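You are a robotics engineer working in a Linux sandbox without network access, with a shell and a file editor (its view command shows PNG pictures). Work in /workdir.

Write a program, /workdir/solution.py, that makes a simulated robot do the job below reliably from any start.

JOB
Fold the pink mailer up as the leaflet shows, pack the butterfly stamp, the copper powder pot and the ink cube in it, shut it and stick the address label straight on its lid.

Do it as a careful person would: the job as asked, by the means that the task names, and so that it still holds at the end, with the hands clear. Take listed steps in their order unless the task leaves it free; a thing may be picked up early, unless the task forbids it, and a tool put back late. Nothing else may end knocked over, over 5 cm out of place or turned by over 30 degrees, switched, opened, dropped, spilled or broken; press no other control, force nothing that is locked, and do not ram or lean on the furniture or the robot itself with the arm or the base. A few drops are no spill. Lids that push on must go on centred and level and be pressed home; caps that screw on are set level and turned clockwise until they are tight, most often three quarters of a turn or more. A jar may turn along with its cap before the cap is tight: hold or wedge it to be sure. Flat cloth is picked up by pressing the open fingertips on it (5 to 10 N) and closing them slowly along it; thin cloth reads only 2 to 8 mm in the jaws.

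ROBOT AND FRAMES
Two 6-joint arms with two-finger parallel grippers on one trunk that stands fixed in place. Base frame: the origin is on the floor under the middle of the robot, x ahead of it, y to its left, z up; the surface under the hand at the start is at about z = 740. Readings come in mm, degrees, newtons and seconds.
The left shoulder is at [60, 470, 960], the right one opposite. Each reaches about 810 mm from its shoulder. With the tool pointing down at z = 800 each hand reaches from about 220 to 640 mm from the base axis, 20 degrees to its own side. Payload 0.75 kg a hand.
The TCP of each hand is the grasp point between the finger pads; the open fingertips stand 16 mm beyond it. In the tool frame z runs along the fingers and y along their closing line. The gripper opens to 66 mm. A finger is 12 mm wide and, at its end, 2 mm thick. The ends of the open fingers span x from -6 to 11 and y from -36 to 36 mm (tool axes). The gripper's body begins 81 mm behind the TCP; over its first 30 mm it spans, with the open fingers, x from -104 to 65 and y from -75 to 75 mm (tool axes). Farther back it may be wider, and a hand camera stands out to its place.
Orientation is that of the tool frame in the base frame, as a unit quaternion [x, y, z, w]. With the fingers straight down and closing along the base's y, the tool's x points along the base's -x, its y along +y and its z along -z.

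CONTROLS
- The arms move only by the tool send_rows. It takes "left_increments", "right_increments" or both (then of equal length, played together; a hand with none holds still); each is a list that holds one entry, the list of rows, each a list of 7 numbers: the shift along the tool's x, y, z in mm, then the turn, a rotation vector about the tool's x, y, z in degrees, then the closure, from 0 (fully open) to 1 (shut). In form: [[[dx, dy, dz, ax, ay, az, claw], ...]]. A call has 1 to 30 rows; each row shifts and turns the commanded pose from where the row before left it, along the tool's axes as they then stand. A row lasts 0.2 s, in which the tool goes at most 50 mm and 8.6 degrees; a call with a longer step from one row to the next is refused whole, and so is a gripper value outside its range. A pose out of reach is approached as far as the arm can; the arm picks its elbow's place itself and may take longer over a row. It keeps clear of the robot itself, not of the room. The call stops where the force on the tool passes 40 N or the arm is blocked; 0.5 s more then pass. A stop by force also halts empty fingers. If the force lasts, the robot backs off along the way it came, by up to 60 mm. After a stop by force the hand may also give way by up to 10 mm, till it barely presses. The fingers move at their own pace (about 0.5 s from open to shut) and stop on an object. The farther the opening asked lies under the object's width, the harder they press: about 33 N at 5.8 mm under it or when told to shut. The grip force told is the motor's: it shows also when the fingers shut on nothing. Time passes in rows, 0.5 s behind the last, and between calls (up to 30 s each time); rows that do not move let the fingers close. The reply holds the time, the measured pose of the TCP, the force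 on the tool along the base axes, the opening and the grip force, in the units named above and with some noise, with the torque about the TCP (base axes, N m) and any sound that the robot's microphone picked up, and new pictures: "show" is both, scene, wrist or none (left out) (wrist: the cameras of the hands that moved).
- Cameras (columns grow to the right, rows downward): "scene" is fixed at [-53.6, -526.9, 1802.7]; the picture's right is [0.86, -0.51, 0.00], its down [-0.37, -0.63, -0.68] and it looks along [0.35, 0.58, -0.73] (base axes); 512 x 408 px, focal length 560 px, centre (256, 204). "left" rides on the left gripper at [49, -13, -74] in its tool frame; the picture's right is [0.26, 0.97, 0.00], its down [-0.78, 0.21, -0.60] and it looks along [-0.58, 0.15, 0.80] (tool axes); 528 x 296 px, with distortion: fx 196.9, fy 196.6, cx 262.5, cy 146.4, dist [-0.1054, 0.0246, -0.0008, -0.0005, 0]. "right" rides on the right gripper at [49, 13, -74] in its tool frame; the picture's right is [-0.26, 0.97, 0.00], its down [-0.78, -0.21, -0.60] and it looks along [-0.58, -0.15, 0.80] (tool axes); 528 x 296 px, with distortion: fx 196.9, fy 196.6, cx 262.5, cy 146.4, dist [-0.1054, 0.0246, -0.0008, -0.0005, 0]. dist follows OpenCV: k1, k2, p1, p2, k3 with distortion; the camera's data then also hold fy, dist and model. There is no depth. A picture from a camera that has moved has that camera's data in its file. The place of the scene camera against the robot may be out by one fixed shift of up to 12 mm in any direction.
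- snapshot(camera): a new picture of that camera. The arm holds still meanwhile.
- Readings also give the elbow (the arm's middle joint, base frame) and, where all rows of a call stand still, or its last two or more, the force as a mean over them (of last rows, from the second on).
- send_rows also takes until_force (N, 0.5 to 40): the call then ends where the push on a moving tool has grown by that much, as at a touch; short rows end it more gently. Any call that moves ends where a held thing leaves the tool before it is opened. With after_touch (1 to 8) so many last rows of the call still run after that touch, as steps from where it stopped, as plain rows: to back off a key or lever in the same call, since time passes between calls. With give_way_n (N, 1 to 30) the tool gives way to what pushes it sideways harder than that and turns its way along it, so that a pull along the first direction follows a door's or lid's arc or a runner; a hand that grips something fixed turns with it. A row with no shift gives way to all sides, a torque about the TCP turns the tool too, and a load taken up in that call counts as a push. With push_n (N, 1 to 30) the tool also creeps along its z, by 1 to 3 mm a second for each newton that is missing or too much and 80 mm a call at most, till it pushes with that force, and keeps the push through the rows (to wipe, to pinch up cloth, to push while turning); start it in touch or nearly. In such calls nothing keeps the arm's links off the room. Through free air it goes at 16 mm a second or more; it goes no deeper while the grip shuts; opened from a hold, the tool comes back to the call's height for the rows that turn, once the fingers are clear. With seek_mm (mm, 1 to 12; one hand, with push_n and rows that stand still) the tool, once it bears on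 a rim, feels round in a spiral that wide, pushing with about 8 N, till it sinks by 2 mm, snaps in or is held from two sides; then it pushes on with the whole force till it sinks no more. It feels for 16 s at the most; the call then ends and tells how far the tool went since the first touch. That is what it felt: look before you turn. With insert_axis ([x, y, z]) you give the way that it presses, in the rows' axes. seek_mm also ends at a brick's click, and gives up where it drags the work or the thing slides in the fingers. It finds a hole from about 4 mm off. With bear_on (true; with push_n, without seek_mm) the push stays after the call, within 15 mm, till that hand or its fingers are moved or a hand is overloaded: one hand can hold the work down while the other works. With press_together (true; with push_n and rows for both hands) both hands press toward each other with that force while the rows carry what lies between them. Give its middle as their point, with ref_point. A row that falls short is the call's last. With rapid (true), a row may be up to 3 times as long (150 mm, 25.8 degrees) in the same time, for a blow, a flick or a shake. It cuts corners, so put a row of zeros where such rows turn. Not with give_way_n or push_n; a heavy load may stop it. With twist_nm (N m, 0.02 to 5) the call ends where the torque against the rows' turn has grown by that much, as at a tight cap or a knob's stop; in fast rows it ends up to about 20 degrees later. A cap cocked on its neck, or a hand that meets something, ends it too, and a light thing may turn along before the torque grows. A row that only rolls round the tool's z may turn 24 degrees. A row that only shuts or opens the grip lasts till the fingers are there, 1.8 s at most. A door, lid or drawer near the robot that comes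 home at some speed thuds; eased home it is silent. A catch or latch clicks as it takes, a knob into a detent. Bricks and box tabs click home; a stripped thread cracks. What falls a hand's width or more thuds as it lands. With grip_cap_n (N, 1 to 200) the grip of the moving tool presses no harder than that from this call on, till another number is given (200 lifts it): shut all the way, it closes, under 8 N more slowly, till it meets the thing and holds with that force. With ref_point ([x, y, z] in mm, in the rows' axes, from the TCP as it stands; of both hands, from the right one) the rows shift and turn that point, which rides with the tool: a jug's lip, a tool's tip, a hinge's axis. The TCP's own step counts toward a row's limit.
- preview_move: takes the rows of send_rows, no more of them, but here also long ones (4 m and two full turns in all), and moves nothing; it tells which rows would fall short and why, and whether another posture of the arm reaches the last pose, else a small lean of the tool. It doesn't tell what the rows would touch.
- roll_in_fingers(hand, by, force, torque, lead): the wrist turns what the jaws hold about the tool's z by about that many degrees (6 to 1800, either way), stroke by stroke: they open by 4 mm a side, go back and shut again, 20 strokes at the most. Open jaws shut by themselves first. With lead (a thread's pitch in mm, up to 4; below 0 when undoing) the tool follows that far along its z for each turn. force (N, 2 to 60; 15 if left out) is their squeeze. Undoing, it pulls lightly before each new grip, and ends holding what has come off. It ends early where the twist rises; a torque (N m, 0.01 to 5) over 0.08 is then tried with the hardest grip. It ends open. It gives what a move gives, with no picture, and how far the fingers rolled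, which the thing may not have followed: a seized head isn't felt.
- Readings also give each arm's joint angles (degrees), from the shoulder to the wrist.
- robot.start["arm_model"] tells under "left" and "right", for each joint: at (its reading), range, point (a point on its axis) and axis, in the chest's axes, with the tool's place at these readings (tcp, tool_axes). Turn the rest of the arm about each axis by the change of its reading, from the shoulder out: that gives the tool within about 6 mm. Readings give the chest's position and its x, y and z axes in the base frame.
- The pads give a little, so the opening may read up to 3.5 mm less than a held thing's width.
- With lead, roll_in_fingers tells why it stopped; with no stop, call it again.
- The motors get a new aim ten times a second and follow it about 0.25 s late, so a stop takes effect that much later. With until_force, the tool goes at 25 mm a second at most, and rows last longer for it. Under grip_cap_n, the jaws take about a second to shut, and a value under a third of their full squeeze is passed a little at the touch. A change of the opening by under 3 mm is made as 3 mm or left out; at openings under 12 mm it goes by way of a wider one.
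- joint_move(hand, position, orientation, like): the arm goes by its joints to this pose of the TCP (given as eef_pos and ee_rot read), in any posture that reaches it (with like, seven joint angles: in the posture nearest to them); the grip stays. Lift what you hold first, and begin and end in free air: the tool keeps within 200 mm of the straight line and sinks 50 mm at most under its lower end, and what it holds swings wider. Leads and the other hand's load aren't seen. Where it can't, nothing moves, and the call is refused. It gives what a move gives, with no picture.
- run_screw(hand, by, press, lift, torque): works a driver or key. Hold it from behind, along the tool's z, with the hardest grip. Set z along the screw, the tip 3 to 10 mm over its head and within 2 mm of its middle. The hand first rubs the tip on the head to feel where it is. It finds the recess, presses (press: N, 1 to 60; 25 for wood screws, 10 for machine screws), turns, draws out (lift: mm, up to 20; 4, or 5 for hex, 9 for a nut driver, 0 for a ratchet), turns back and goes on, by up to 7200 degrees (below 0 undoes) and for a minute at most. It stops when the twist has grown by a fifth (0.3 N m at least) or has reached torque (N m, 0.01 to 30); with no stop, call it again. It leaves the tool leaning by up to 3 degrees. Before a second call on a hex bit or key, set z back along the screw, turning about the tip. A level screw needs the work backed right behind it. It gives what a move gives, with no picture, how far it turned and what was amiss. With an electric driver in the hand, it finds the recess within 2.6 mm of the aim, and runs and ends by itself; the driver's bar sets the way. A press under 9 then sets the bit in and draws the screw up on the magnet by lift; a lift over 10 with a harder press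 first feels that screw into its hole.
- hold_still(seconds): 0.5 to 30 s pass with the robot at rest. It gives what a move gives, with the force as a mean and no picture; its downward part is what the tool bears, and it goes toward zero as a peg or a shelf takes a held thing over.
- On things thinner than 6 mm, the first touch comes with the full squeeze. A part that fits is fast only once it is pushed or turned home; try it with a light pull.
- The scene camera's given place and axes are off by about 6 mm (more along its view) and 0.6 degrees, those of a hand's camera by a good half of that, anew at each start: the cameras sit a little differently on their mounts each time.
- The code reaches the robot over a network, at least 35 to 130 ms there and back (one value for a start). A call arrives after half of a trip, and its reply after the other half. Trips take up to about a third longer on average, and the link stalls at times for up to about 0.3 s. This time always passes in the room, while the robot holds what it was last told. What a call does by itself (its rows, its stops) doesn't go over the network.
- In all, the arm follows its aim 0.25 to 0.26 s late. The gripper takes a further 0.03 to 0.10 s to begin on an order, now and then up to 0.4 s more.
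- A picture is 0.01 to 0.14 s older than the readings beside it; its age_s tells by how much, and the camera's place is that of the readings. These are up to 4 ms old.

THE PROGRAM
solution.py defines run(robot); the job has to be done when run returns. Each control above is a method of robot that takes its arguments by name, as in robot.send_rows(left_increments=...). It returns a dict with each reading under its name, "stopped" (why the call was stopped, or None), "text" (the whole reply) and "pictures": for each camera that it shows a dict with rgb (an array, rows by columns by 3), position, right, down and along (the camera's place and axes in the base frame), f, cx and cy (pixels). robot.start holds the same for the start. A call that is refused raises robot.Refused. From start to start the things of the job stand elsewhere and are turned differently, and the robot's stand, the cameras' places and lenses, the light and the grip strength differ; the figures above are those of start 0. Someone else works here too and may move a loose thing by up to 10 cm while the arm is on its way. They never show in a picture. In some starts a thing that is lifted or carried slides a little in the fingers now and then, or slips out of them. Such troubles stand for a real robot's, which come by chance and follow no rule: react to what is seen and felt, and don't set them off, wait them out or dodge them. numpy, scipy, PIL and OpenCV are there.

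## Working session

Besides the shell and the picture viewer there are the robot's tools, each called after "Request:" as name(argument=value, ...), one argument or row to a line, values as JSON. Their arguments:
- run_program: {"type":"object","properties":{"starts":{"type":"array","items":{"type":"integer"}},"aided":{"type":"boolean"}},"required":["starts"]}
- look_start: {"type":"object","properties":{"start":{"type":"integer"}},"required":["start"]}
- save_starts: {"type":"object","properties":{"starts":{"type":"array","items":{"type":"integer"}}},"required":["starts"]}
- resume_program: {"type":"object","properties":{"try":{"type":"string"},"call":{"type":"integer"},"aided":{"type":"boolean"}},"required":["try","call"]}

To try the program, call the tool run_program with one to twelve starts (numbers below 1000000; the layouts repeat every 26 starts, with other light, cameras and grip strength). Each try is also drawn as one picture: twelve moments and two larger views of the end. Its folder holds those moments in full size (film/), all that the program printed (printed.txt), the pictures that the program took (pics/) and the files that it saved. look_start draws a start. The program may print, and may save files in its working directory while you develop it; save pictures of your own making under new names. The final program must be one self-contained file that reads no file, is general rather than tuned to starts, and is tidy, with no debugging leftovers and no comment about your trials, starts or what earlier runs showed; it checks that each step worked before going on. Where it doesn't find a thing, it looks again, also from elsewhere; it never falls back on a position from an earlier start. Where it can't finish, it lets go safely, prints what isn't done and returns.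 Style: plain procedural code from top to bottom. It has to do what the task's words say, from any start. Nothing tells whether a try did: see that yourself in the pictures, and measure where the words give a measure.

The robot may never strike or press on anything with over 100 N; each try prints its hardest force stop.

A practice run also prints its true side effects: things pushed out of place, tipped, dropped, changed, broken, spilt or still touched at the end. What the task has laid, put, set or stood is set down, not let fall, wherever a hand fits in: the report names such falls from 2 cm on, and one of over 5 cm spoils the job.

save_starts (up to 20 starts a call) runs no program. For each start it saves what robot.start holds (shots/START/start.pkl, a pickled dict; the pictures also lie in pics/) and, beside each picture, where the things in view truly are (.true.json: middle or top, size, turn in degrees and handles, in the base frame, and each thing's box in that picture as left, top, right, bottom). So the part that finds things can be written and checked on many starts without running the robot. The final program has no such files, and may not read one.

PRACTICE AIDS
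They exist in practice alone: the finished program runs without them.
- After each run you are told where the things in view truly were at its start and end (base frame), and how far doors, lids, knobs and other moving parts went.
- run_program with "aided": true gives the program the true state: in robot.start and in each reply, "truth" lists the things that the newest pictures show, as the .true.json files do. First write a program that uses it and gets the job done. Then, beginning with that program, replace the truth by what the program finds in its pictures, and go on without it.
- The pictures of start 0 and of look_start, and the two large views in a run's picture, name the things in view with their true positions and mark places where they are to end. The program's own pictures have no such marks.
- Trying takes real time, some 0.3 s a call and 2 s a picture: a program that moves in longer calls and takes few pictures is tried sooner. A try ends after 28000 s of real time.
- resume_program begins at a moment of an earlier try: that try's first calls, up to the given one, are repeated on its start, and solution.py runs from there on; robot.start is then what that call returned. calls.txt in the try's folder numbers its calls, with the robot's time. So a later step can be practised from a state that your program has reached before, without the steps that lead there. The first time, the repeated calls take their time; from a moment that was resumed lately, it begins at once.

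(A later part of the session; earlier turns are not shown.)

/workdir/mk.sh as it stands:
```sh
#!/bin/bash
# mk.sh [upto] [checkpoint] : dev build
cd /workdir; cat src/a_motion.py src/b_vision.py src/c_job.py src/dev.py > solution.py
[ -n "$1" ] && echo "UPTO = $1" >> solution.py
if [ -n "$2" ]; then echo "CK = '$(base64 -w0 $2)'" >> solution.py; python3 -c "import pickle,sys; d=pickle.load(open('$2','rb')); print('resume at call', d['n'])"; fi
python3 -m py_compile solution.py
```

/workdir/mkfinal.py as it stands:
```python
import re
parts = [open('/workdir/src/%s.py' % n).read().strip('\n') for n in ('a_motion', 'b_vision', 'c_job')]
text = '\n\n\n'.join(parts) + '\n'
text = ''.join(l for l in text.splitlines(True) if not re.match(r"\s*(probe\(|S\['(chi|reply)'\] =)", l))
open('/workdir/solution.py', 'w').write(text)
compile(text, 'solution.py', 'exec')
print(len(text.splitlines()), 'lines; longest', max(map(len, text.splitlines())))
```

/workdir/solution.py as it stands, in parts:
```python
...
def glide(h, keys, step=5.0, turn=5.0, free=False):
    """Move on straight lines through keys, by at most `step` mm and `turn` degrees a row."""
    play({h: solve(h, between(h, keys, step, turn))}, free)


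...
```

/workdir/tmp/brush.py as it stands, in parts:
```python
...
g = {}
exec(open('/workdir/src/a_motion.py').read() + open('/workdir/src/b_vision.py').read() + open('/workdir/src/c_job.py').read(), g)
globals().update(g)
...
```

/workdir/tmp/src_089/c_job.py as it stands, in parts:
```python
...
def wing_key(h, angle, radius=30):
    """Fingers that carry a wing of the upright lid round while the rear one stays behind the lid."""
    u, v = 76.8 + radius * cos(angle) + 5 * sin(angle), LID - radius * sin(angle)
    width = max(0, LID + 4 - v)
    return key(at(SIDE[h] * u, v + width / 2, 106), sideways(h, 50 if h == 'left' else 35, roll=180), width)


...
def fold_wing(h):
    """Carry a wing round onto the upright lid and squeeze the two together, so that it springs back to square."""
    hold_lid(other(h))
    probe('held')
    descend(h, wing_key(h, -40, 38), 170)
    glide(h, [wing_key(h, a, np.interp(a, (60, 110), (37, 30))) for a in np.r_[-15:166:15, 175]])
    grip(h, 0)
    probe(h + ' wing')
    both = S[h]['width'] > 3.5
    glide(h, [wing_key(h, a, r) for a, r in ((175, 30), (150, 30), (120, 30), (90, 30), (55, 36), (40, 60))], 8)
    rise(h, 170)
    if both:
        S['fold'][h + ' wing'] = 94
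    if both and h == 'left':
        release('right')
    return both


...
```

```bash
cd /workdir && python3 - <<'EOF'
p = 'src/c_job.py'
s = open(p).read()
a = "glide(h, [wing_key(h, a, np.interp(a, (60, 110), (37, 30))) for a in np.r_[-15:166:15, 175]])"
b = "glide(h, [wing_key(h, a, np.interp(a, (60, 110, 135, 165), (37, 30, 30, 35))) for a in np.r_[-15:166:15, 175]])"
assert s.count(a) == 1
s = s.replace(a, b)
a = "((175, 30), (150, 30), (120, 30), (90, 30), (55, 36), (40, 60))"
b = "((175, 35), (150, 32), (120, 30), (90, 30), (55, 36), (40, 60))"
assert s.count(a) == 1
s = s.replace(a, b)
open(p, 'w').write(s)
EOF
python3 mkfinal.py && python3 tmp/lint.py | grep -v "unused local"; python3 -m py_compile solution.py && cp solution.py tmp/solution_092.py
```

```text
2090 lines; longest 120
undefined []
unused ['panel_edge', 'panel_masks', 'run']
dups []
keys ['carrying', 'clicked', 'creases', 'ear', 'far', 'fold', 'goals', 'heel', 'latched', 'left', 'near', 'packed', 'place', 'robot', 'seen']
[]
blank runs 0 tight defs ['rotv', 'take', 'edge_points', 'view', 'read_card', 'pink_edge', 'patch', 'at', 'needs', 'park', 'survey', 'fold_back_ear', 'place_tray', 'label_key', 'steps']
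```

Request:
run_program(
  starts=[1019,1020,1021,1022,1023,1024],
)

```text
start 1019: the program ran to its end; ended at 1425 s after 661 calls; force stops 0; side effects: none; picture: runs/092_start1019/film.png
truly, at the start (base frame, mm): pink mailer middle [389.0, 16.0, 741.0], turned -90.0 degrees; butterfly stamp middle [602.0, 314.0, 752.0], turned -46.0 degrees; pink mailer inside top [393.0, 16.0, 743.0], turned -90.0 degrees; copper powder pot middle [434.0, 269.0, 758.0], turned 44.0 degrees; ink cube middle [339.0, 267.0, 750.0], turned 86.0 degrees; address label middle [443.0, -284.0, 815.0], turned -119.0 degrees; pink mailer front wall middle [311.0, 16.0, 741.0], turned to 0.0 degrees (shut 90.0, open 0.0); pink mailer right front ear middle [313.0, -91.0, 741.0], turned to -0.0 degrees (shut 90.0, open 0.0); pink mailer left inner wall middle [388.0, 190.0, 741.0], turned to 0.0 degrees (shut 90.0, open 0.0); pink mailer right outer wall middle [390.0, -99.0, 741.0], turned to -0.0 degrees (shut 90.0, open 0.0); pink mailer left wall top middle [388.0, 161.0, 741.0], turned to -0.0 degrees (shut 90.0, open 0.0); pink mailer right wall top middle [390.0, -128.0, 741.0], turned to -0.0 degrees (shut 90.0, open 0.0); pink mailer left front ear middle [312.0, 123.0, 741.0], turned to -0.0 degrees (shut 90.0, open 0.0); pink mailer left outer wall middle [388.0, 131.0, 741.0], turned to -0.0 degrees (shut 90.0, open 0.0); pink mailer right inner wall middle [390.0, -157.0, 741.0], turned to 0.0 degrees (shut 90.0, open 0.0); pink mailer right back ear middle [466.0, -90.0, 741.0], turned to 0.0 degrees (shut 90.0, open 0.0)
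truly, at the end (base frame, mm): address label middle [397.0, -13.0, 794.0], turned -90.0 degrees; label feeder middle [477.0, -303.0, 777.0], turned -119.0 degrees; pink mailer left wall top middle [399.0, 92.0, 795.0], turned to 85.6 degrees (shut 90.0, open 0.0); pink mailer left outer wall middle [399.0, 95.0, 768.0], turned to 89.5 degrees (shut 90.0, open 0.0); pink mailer right wall top middle [399.0, -79.0, 794.0], turned to 92.7 degrees (shut 90.0, open 0.0); pink mailer left inner wall middle [399.0, 88.0, 769.0], turned to 93.6 degrees (shut 90.0, open 0.0); pink mailer left lid wing middle [400.0, 82.0, 773.0], turned to 94.1 degrees (shut 90.0, open 0.0); pink mailer right outer wall middle [399.0, -82.0, 768.0], turned to 89.5 degrees (shut 90.0, open 0.0); pink mailer right inner wall middle [399.0, -75.0, 768.0], turned to 86.5 degrees (shut 90.0, open 0.0); pink mailer right lid wing middle [399.0, -69.0, 773.0], turned to 93.6 degrees (shut 90.0, open 0.0); pink mailer lid middle [400.0, 6.0, 792.0], turned to 91.5 degrees (shut 90.0, open 0.0); pink mailer front wall middle [347.0, 7.0, 768.0], turned to 89.3 degrees (shut 90.0, open 0.0)
truly, parts that move: pink mailer front wall turns from 90 (shut) to 0 (open) degrees: 0 at the start, 0 to 152.8 on the way, 89.3 at the end; pink mailer right front ear turns from 90 (shut) to 0 (open) degrees: -0 at the start, -49 to 172 on the way, 89.4 at the end; pink mailer left inner wall turns from 90 (shut) to 0 (open) degrees: 0 at the start, 0 to 107 on the way, 93.6 at the end; pink mailer right outer wall turns from 90 (shut) to 0 (open) degrees: -0 at the start, -0 to 90.5 on the way, 89.5 at the end; pink mailer left wall top turns from 90 (shut) to 0 (open) degrees: -0 at the start, -0 to 99.2 on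 the way, 85.6 at the end; pink mailer right wall top turns from 90 (shut) to 0 (open) degrees: -0 at the start, -0 to 99 on the way, 92.7 at the end; pink mailer left front ear turns from 90 (shut) to 0 (open) degrees: -0 at the start, -49 to 162.7 on the way, 89.4 at the end; pink mailer left outer wall turns from 90 (shut) to 0 (open) degrees: -0 at the start, -0 to 90.5 on the way, 89.5 at the end

start 1020: the program ran to its end; ended at 1342 s after 619 calls; force stops 0; side effects: none; picture: runs/092_start1020/film.png
truly, at the start (base frame, mm): pink mailer middle [362.0, -18.0, 741.0], turned -76.0 degrees; butterfly stamp middle [448.0, 296.0, 752.0], turned -160.0 degrees; pink mailer inside top [366.0, -17.0, 743.0], turned -76.0 degrees; copper powder pot middle [429.0, 412.0, 758.0], turned -177.0 degrees; ink cube middle [312.0, 316.0, 750.0], turned -143.0 degrees; address label middle [393.0, -330.0, 815.0], turned -79.0 degrees; pink mailer front wall middle [287.0, -37.0, 741.0], turned to 0.0 degrees (shut 90.0, open 0.0); pink mailer right outer wall middle [391.0, -130.0, 741.0], turned to -0.0 degrees (shut 90.0, open 0.0); pink mailer right front ear middle [314.0, -141.0, 741.0], turned to -0.0 degrees (shut 90.0, open 0.0); pink mailer right wall top middle [398.0, -159.0, 741.0], turned to -0.0 degrees (shut 90.0, open 0.0); pink mailer back wall middle [438.0, 1.0, 741.0], turned to -0.0 degrees (shut 90.0, open 0.0); pink mailer right back ear middle [463.0, -103.0, 741.0], turned to 0.0 degrees (shut 90.0, open 0.0); pink mailer right inner wall middle [405.0, -187.0, 741.0], turned to -0.0 degrees (shut 90.0, open 0.0); pink mailer left front ear middle [261.0, 67.0, 741.0], turned to -0.0 degrees (shut 90.0, open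 0.0); pink mailer left outer wall middle [334.0, 93.0, 741.0], turned to -0.0 degrees (shut 90.0, open 0.0); pink mailer left back ear middle [410.0, 105.0, 741.0], turned to 0.0 degrees (shut 90.0, open 0.0)
truly, at the end (base frame, mm): address label middle [419.0, -14.0, 794.0], turned -89.0 degrees; label feeder middle [430.0, -323.0, 777.0], turned -79.0 degrees; pink mailer left wall top middle [416.0, 96.0, 794.0], turned to 94.8 degrees (shut 90.0, open 0.0); pink mailer left outer wall middle [416.0, 100.0, 768.0], turned to 89.5 degrees (shut 90.0, open 0.0); pink mailer right wall top middle [420.0, -74.0, 795.0], turned to 88.4 degrees (shut 90.0, open 0.0); pink mailer left lid wing middle [417.0, 87.0, 773.0], turned to 93.9 degrees (shut 90.0, open 0.0); pink mailer right outer wall middle [420.0, -78.0, 768.0], turned to 89.5 degrees (shut 90.0, open 0.0); pink mailer right inner wall middle [420.0, -70.0, 769.0], turned to 90.8 degrees (shut 90.0, open 0.0); pink mailer lid middle [419.0, 11.0, 792.0], turned to 91.5 degrees (shut 90.0, open 0.0); pink mailer front wall middle [366.0, 10.0, 768.0], turned to 89.3 degrees (shut 90.0, open 0.0)
truly, parts that move: pink mailer front wall turns from 90 (shut) to 0 (open) degrees: 0 at the start, 0 to 158.7 on the way, 89.3 at the end; pink mailer right outer wall turns from 90 (shut) to 0 (open) degrees: -0 at the start, -0 to 90.5 on the way, 89.5 at the end; pink mailer right front ear turns from 90 (shut) to 0 (open) degrees: -0 at the start, -69.1 to 169.5 on the way, 89.4 at the end; pink mailer right wall top turns from 90 (shut) to 0 (open) degrees: -0 at the start, -0 to 98.9 on the way, 88.4 at the end; pink mailer back wall turns from 90 (shut) to 0 (open) degrees: -0 at the start, -0 to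 91.2 on the way, 91.2 at the end; pink mailer right back ear turns from 90 (shut) to 0 (open) degrees: 0 at the start, 0 to 172 on the way, 89.4 at the end; pink mailer right inner wall turns from 90 (shut) to 0 (open) degrees: -0 at the start, -0 to 105.6 on the way, 90.8 at the end; pink mailer left front ear turns from 90 (shut) to 0 (open) degrees: -0 at the start, -69.1 to 158.7 on the way, 89.4 at the end

start 1021: the program ran to its end; ended at 588 s after 211 calls; force stops 0; side effects: none; picture: runs/092_start1021/film.png
truly, at the start (base frame, mm): pink mailer middle [360.0, 17.0, 741.0], turned 120.0 degrees; butterfly stamp middle [434.0, 386.0, 752.0], turned -65.0 degrees; pink mailer inside top [356.0, 15.0, 743.0], turned 120.0 degrees; copper powder pot middle [304.0, 289.0, 758.0], turned 84.0 degrees; ink cube middle [405.0, 283.0, 750.0], turned 16.0 degrees; address label middle [498.0, -285.0, 815.0], turned -89.0 degrees; pink mailer right front ear middle [373.0, 148.0, 741.0], turned to -0.0 degrees (shut 90.0, open 0.0); pink mailer right inner wall middle [274.0, 168.0, 741.0], turned to 0.0 degrees (shut 90.0, open 0.0); pink mailer right wall top middle [288.0, 143.0, 741.0], turned to 0.0 degrees (shut 90.0, open 0.0); pink mailer right outer wall middle [303.0, 117.0, 741.0], turned to -0.0 degrees (shut 90.0, open 0.0); pink mailer back wall middle [292.0, -22.0, 741.0], turned to -0.0 degrees (shut 90.0, open 0.0); pink mailer lid middle [225.0, -60.0, 741.0], turned to -0.0 degrees (shut 90.0, open 0.0); pink mailer right back ear middle [240.0, 72.0, 741.0], turned to 0.0 degrees (shut 90.0, open 0.0); pink mailer left back ear middle [346.0, -114.0, 741.0], turned to 0.0 degrees (shut 90.0, open 0.0);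 pink mailer front wall middle [427.0, 55.0, 741.0], turned to 0.0 degrees (shut 90.0, open 0.0); pink mailer right lid wing middle [177.0, 24.0, 741.0], turned to 0.0 degrees (shut 90.0, open 0.0)
truly, at the end (base frame, mm): pink mailer middle [343.0, 75.0, 742.0], turned -163.0 degrees; butterfly stamp middle [434.0, 386.0, 752.0], turned -65.0 degrees; pink mailer inside top [344.0, 71.0, 743.0], turned -163.0 degrees; copper powder pot middle [304.0, 289.0, 758.0], turned 84.0 degrees; ink cube middle [405.0, 283.0, 750.0], turned 16.0 degrees; address label middle [498.0, -285.0, 815.0], turned -89.0 degrees; pink mailer lid middle [389.0, -72.0, 742.0], turned to 0.0 degrees (shut 90.0, open 0.0); pink mailer front wall middle [320.0, 149.0, 742.0], turned to 0.0 degrees (shut 90.0, open 0.0); pink mailer back wall middle [366.0, 0.0, 742.0], turned to -0.0 degrees (shut 90.0, open 0.0); pink mailer tuck flap middle [411.0, -142.0, 742.0], turned to 0.0 degrees (shut 90.0, open 0.0); pink mailer right lid wing middle [298.0, -102.0, 742.0], turned to 0.2 degrees (shut 90.0, open 0.0); pink mailer right front ear middle [218.0, 116.0, 742.0], turned to 0.0 degrees (shut 90.0, open 0.0); pink mailer right outer wall middle [233.0, 41.0, 742.0], turned to 0.1 degrees (shut 90.0, open 0.0); pink mailer left lid wing middle [481.0, -44.0, 742.0], turned to 0.1 degrees (shut 90.0, open 0.0); pink mailer right back ear middle [264.0, -30.0, 742.0], turned to 0.3 degrees (shut 90.0, open 0.0); pink mailer left back ear middle [468.0, 34.0, 742.0], turned to 0.2 degrees (shut 90.0, open 0.0)
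truly, parts that move: pink mailer right front ear turns from 90 (shut) to 0 (open) degrees: -0 at the start, -0 to -0 on the way, 0 at the end; pink mailer right inner wall turns from 90 (shut) to 0 (open) degrees: 0 at the start, 0 to 0 on the way, -0 at the end; pink mailer right wall top turns from 90 (shut) to 0 (open) degrees: 0 at the start, 0 to 0 on the way, -0 at the end; pink mailer right outer wall turns from 90 (shut) to 0 (open) degrees: -0 at the start, -0 to 0.1 on the way, 0.1 at the end; pink mailer back wall turns from 90 (shut) to 0 (open) degrees: -0 at the start, -0 to -0 on the way, -0 at the end; pink mailer lid turns from 90 (shut) to 0 (open) degrees: -0 at the start, -0 to 0.1 on the way, 0 at the end; pink mailer right back ear turns from 90 (shut) to 0 (open) degrees: 0 at the start, 0 to 0.3 on the way, 0.3 at the end; pink mailer left back ear turns from 90 (shut) to 0 (open) degrees: 0 at the start, 0 to 0.2 on the way, 0.2 at the end
Stopped: could not turn the blank. Not done: turn the blank; fold the left back ear; fold the right back ear; fold the back wall; lift the front wall; fold the front wall; fold the right front ear; fold the left front ear; set the mailer square; crease the right side; roll the right side over; latch the right side; crease the left side; roll the left side over; latch the left side; pack the butterfly stamp; pack the copper powder pot; pack the ink cube; fold the right wing; fold the tuck flap; fold the left wing; shut the lid; take the label; stick the label on.

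start 1022: the program ran to its end; ended at 192 s after 79 calls; force stops 0; side effects: none; picture: runs/092_start1022/film.png
truly, at the start (base frame, mm): pink mailer middle [292.0, -75.0, 741.0], turned -89.0 degrees; butterfly stamp middle [440.0, 152.0, 752.0], turned -25.0 degrees; pink mailer inside top [296.0, -75.0, 743.0], turned -89.0 degrees; copper powder pot middle [488.0, 248.0, 758.0], turned 5.0 degrees; ink cube middle [299.0, 207.0, 750.0], turned -150.0 degrees; address label middle [441.0, -305.0, 815.0], turned -112.0 degrees; pink mailer right back ear middle [371.0, -181.0, 741.0], turned to 0.0 degrees (shut 90.0, open 0.0); pink mailer right lid wing middle [449.0, -168.0, 741.0], turned to 0.0 degrees (shut 90.0, open 0.0); pink mailer back wall middle [371.0, -74.0, 741.0], turned to -0.0 degrees (shut 90.0, open 0.0); pink mailer right outer wall middle [294.0, -190.0, 741.0], turned to -0.0 degrees (shut 90.0, open 0.0); pink mailer lid middle [447.0, -72.0, 741.0], turned to -0.0 degrees (shut 90.0, open 0.0); pink mailer right wall top middle [295.0, -220.0, 741.0], turned to -0.0 degrees (shut 90.0, open 0.0); pink mailer right inner wall middle [296.0, -249.0, 741.0], turned to 0.0 degrees (shut 90.0, open 0.0); label feeder middle [476.0, -319.0, 777.0], turned -112.0 degrees; pink mailer tuck flap middle [520.0, -71.0, 741.0], turned to -0.0 degrees (shut 90.0, open 0.0); pink mailer right front ear middle [218.0, -184.0, 741.0], turned to -0.0 degrees (shut 90.0, open 0.0)
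truly, at the end (base frame, mm): pink mailer middle [292.0, -75.0, 741.0], turned -89.0 degrees; pink mailer inside top [296.0, -75.0, 743.0], turned -89.0 degrees; copper powder pot middle [488.0, 248.0, 758.0], turned 5.0 degrees; ink cube middle [299.0, 207.0, 750.0], turned -150.0 degrees; address label middle [441.0, -305.0, 815.0], turned -112.0 degrees; pink mailer left inner wall middle [289.0, 99.0, 741.0], turned to 0.0 degrees (shut 90.0, open 0.0); pink mailer left front ear middle [214.0, 31.0, 741.0], turned to -0.0 degrees (shut 90.0, open 0.0); pink mailer left wall top middle [290.0, 70.0, 741.0], turned to -0.0 degrees (shut 90.0, open 0.0); label feeder middle [476.0, -319.0, 777.0], turned -112.0 degrees; pink mailer right inner wall middle [296.0, -249.0, 741.0], turned to 0.0 degrees (shut 90.0, open 0.0); pink mailer left outer wall middle [290.0, 40.0, 741.0], turned to -0.0 degrees (shut 90.0, open 0.0); pink mailer right wall top middle [295.0, -220.0, 741.0], turned to -0.0 degrees (shut 90.0, open 0.0); pink mailer right outer wall middle [294.0, -190.0, 741.0], turned to -0.0 degrees (shut 90.0, open 0.0); pink mailer left back ear middle [367.0, 34.0, 741.0], turned to 0.0 degrees (shut 90.0, open 0.0); pink mailer right back ear middle [371.0, -181.0, 741.0], turned to 0.0 degrees (shut 90.0, open 0.0); pink mailer right front ear middle [218.0, -184.0, 741.0], turned to -0.0 degrees (shut 90.0, open 0.0)
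truly, parts that move: pink mailer right back ear turns from 90 (shut) to 0 (open) degrees: 0 at the start, 0 to 0 on the way, 0 at the end; pink mailer right lid wing turns from 90 (shut) to 0 (open) degrees: 0 at the start, 0 to 0 on the way, 0 at the end; pink mailer back wall turns from 90 (shut) to 0 (open) degrees: -0 at the start, -0 to -0 on the way, -0 at the end; pink mailer right outer wall turns from 90 (shut) to 0 (open) degrees: -0 at the start, -0 to -0 on the way, -0 at the end; pink mailer lid turns from 90 (shut) to 0 (open) degrees: -0 at the start, -0 to -0 on the way, -0 at the end; pink mailer right wall top turns from 90 (shut) to 0 (open) degrees: -0 at the start, -0 to -0 on the way, -0 at the end; pink mailer right inner wall turns from 90 (shut) to 0 (open) degrees: 0 at the start, 0 to 0 on the way, 0 at the end; pink mailer tuck flap turns from 90 (shut) to 0 (open) degrees: -0 at the start, -0 to -0 on the way, -0 at the end
Trouble while trying to find the blank: the left hand has not got to [198.  97. 860.]
Stopped: could not find the blank. Not done: find the blank; find the things to pack; find the label; clear a space for folding; turn the blank; fold the left back ear; fold the right back ear; fold the back wall; lift the front wall; fold the front wall; fold the right front ear; fold the left front ear; set the mailer square; crease the right side; roll the right side over; latch the right side; crease the left side; roll the left side over; latch the left side; pack the butterfly stamp; pack the copper powder pot; pack the ink cube; fold the right wing; fold the tuck flap; fold the left wing; shut the lid; take the label; stick the label on.

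start 1023: the program ran to its end; ended at 1447 s after 688 calls; force stops 0; side effects: none; picture: runs/092_start1023/film.png
truly, at the start (base frame, mm): pink mailer middle [362.0, 10.0, 741.0], turned -125.0 degrees; butterfly stamp middle [284.0, 213.0, 752.0], turned -16.0 degrees; pink mailer inside top [365.0, 8.0, 743.0], turned -125.0 degrees; copper powder pot middle [428.0, 344.0, 758.0], turned 57.0 degrees; ink cube middle [426.0, 271.0, 750.0], turned 23.0 degrees; address label middle [463.0, -254.0, 815.0], turned -120.0 degrees; pink mailer right outer wall middle [296.0, -84.0, 741.0], turned to -0.0 degrees (shut 90.0, open 0.0); pink mailer right front ear middle [237.0, -34.0, 741.0], turned to -0.0 degrees (shut 90.0, open 0.0); pink mailer right wall top middle [279.0, -109.0, 741.0], turned to -0.0 degrees (shut 90.0, open 0.0); pink mailer front wall middle [298.0, 55.0, 741.0], turned to 0.0 degrees (shut 90.0, open 0.0); pink mailer right inner wall middle [262.0, -132.0, 741.0], turned to -0.0 degrees (shut 90.0, open 0.0); pink mailer left inner wall middle [461.0, 153.0, 741.0], turned to -0.0 degrees (shut 90.0, open 0.0); pink mailer right back ear middle [363.0, -122.0, 741.0], turned to 0.0 degrees (shut 90.0, open 0.0); pink mailer back wall middle [426.0, -35.0, 741.0], turned to -0.0 degrees (shut 90.0, open 0.0); pink mailer left front ear middle [360.0, 142.0, 741.0], turned to -0.0 degrees (shut 90.0, open 0.0); pink mailer left wall top middle [445.0, 129.0, 741.0], turned to -0.0 degrees (shut 90.0, open 0.0)
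truly, at the end (base frame, mm): address label middle [463.0, -254.0, 815.0], turned -120.0 degrees; pink mailer right wall top middle [299.0, -74.0, 794.0], turned to 92.8 degrees (shut 90.0, open 0.0); pink mailer right lid wing middle [301.0, -65.0, 776.0], turned to 93.3 degrees (shut 90.0, open 0.0); pink mailer right outer wall middle [299.0, -77.0, 768.0], turned to 89.5 degrees (shut 90.0, open 0.0); pink mailer right inner wall middle [300.0, -70.0, 768.0], turned to 86.4 degrees (shut 90.0, open 0.0); pink mailer left wall top middle [335.0, 93.0, 795.0], turned to 81.9 degrees (shut 90.0, open 0.0); pink mailer left lid wing middle [332.0, 81.0, 777.0], turned to 101.1 degrees (shut 90.0, open 0.0); pink mailer left outer wall middle [336.0, 96.0, 768.0], turned to 89.5 degrees (shut 90.0, open 0.0); pink mailer left inner wall middle [334.0, 89.0, 770.0], turned to 97.3 degrees (shut 90.0, open 0.0); pink mailer lid middle [318.0, 9.0, 795.0], turned to 88.3 degrees (shut 90.0, open 0.0); pink mailer tuck flap middle [270.0, 19.0, 773.0], turned to 91.2 degrees (shut 90.0, open 0.0); pink mailer front wall middle [267.0, 20.0, 768.0], turned to 89.5 degrees (shut 90.0, open 0.0); pink mailer back wall middle [367.0, -1.0, 768.0], turned to 90.7 degrees (shut 90.0, open 0.0); label feeder middle [496.0, -273.0, 777.0], turned -120.0 degrees
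truly, parts that move: pink mailer right outer wall turns from 90 (shut) to 0 (open) degrees: -0 at the start, -0 to 90.5 on the way, 89.5 at the end; pink mailer right front ear turns from 90 (shut) to 0 (open) degrees: -0 at the start, -61.8 to 169.5 on the way, 89.4 at the end; pink mailer right wall top turns from 90 (shut) to 0 (open) degrees: -0 at the start, -0 to 98.8 on the way, 92.8 at the end; pink mailer front wall turns from 90 (shut) to 0 (open) degrees: 0 at the start, 0 to 156.5 on the way, 89.5 at the end; pink mailer right inner wall turns from 90 (shut) to 0 (open) degrees: -0 at the start, -0 to 109.4 on the way, 86.4 at the end; pink mailer left inner wall turns from 90 (shut) to 0 (open) degrees: -0 at the start, -0 to 105.5 on the way, 97.3 at the end; pink mailer right back ear turns from 90 (shut) to 0 (open) degrees: 0 at the start, 0 to 172 on the way, 89.4 at the end; pink mailer back wall turns from 90 (shut) to 0 (open) degrees: -0 at the start, -0 to 91.5 on the way, 90.7 at the end
Trouble while trying to pack the ink cube: the ink cube is not in the fingers
Stopped: could not shut the lid. Not done: shut the lid; take the label; stick the label on.

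start 1024: the program ran to its end; ended at 1345 s after 624 calls; force stops 0; side effects: none; picture: runs/092_start1024/film.png
truly, at the start (base frame, mm): pink mailer middle [316.0, -63.0, 741.0], turned -88.0 degrees; butterfly stamp middle [586.0, 356.0, 752.0], turned -90.0 degrees; pink mailer inside top [320.0, -63.0, 743.0], turned -88.0 degrees; copper powder pot middle [471.0, 275.0, 758.0], turned -93.0 degrees; ink cube middle [518.0, 415.0, 750.0], turned 48.0 degrees; address label middle [407.0, -310.0, 815.0], turned -114.0 degrees; pink mailer front wall middle [239.0, -66.0, 741.0], turned to 0.0 degrees (shut 90.0, open 0.0); pink mailer right front ear middle [243.0, -173.0, 741.0], turned to -0.0 degrees (shut 90.0, open 0.0); pink mailer right outer wall middle [320.0, -178.0, 741.0], turned to -0.0 degrees (shut 90.0, open 0.0); pink mailer back wall middle [394.0, -60.0, 741.0], turned to -0.0 degrees (shut 90.0, open 0.0); pink mailer right wall top middle [321.0, -208.0, 741.0], turned to -0.0 degrees (shut 90.0, open 0.0); pink mailer left front ear middle [236.0, 41.0, 741.0], turned to -0.0 degrees (shut 90.0, open 0.0); pink mailer left outer wall middle [312.0, 52.0, 741.0], turned to -0.0 degrees (shut 90.0, open 0.0); pink mailer right back ear middle [397.0, -168.0, 741.0], turned to 0.0 degrees (shut 90.0, open 0.0); pink mailer right inner wall middle [322.0, -237.0, 741.0], turned to -0.0 degrees (shut 90.0, open 0.0); pink mailer left wall top middle [311.0, 82.0, 741.0], turned to -0.0 degrees (shut 90.0, open 0.0)
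truly, at the end (base frame, mm): address label middle [407.0, -310.0, 815.0], turned -114.0 degrees; pink mailer right wall top middle [302.0, -70.0, 794.0], turned to 91.7 degrees (shut 90.0, open 0.0); pink mailer left wall top middle [332.0, 98.0, 794.0], turned to 94.9 degrees (shut 90.0, open 0.0); pink mailer right outer wall middle [302.0, -73.0, 768.0], turned to 89.5 degrees (shut 90.0, open 0.0); pink mailer right lid wing middle [305.0, -61.0, 773.0], turned to 93.0 degrees (shut 90.0, open 0.0); pink mailer right inner wall middle [303.0, -66.0, 769.0], turned to 87.6 degrees (shut 90.0, open 0.0); pink mailer left lid wing middle [331.0, 86.0, 774.0], turned to 101.2 degrees (shut 90.0, open 0.0); pink mailer left outer wall middle [333.0, 101.0, 768.0], turned to 89.5 degrees (shut 90.0, open 0.0); pink mailer left inner wall middle [332.0, 94.0, 768.0], turned to 84.3 degrees (shut 90.0, open 0.0); pink mailer lid middle [318.0, 14.0, 792.0], turned to 91.4 degrees (shut 90.0, open 0.0); pink mailer front wall middle [266.0, 23.0, 768.0], turned to 89.3 degrees (shut 90.0, open 0.0); pink mailer tuck flap middle [269.0, 22.0, 767.0], turned to 88.1 degrees (shut 90.0, open 0.0); pink mailer back wall middle [368.0, 5.0, 768.0], turned to 91.1 degrees (shut 90.0, open 0.0); label feeder middle [442.0, -325.0, 777.0], turned -114.0 degrees
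truly, parts that move: pink mailer front wall turns from 90 (shut) to 0 (open) degrees: 0 at the start, 0 to 159.4 on the way, 89.3 at the end; pink mailer right front ear turns from 90 (shut) to 0 (open) degrees: -0 at the start, -71.9 to 171.8 on the way, 89.4 at the end; pink mailer right outer wall turns from 90 (shut) to 0 (open) degrees: -0 at the start, -0.1 to 90.5 on the way, 89.5 at the end; pink mailer back wall turns from 90 (shut) to 0 (open) degrees: -0 at the start, -0 to 91.5 on the way, 91.1 at the end; pink mailer right wall top turns from 90 (shut) to 0 (open) degrees: -0 at the start, -0 to 99 on the way, 91.7 at the end; pink mailer left front ear turns from 90 (shut) to 0 (open) degrees: -0 at the start, -71.9 to 163.8 on the way, 89.4 at the end; pink mailer left outer wall turns from 90 (shut) to 0 (open) degrees: -0 at the start, -0 to 90.5 on the way, 89.5 at the end; pink mailer right back ear turns from 90 (shut) to 0 (open) degrees: 0 at the start, 0 to 172 on the way, 89.4 at the end
Stopped: could not shut the lid. Not done: shut the lid; take the label; stick the label on.
```

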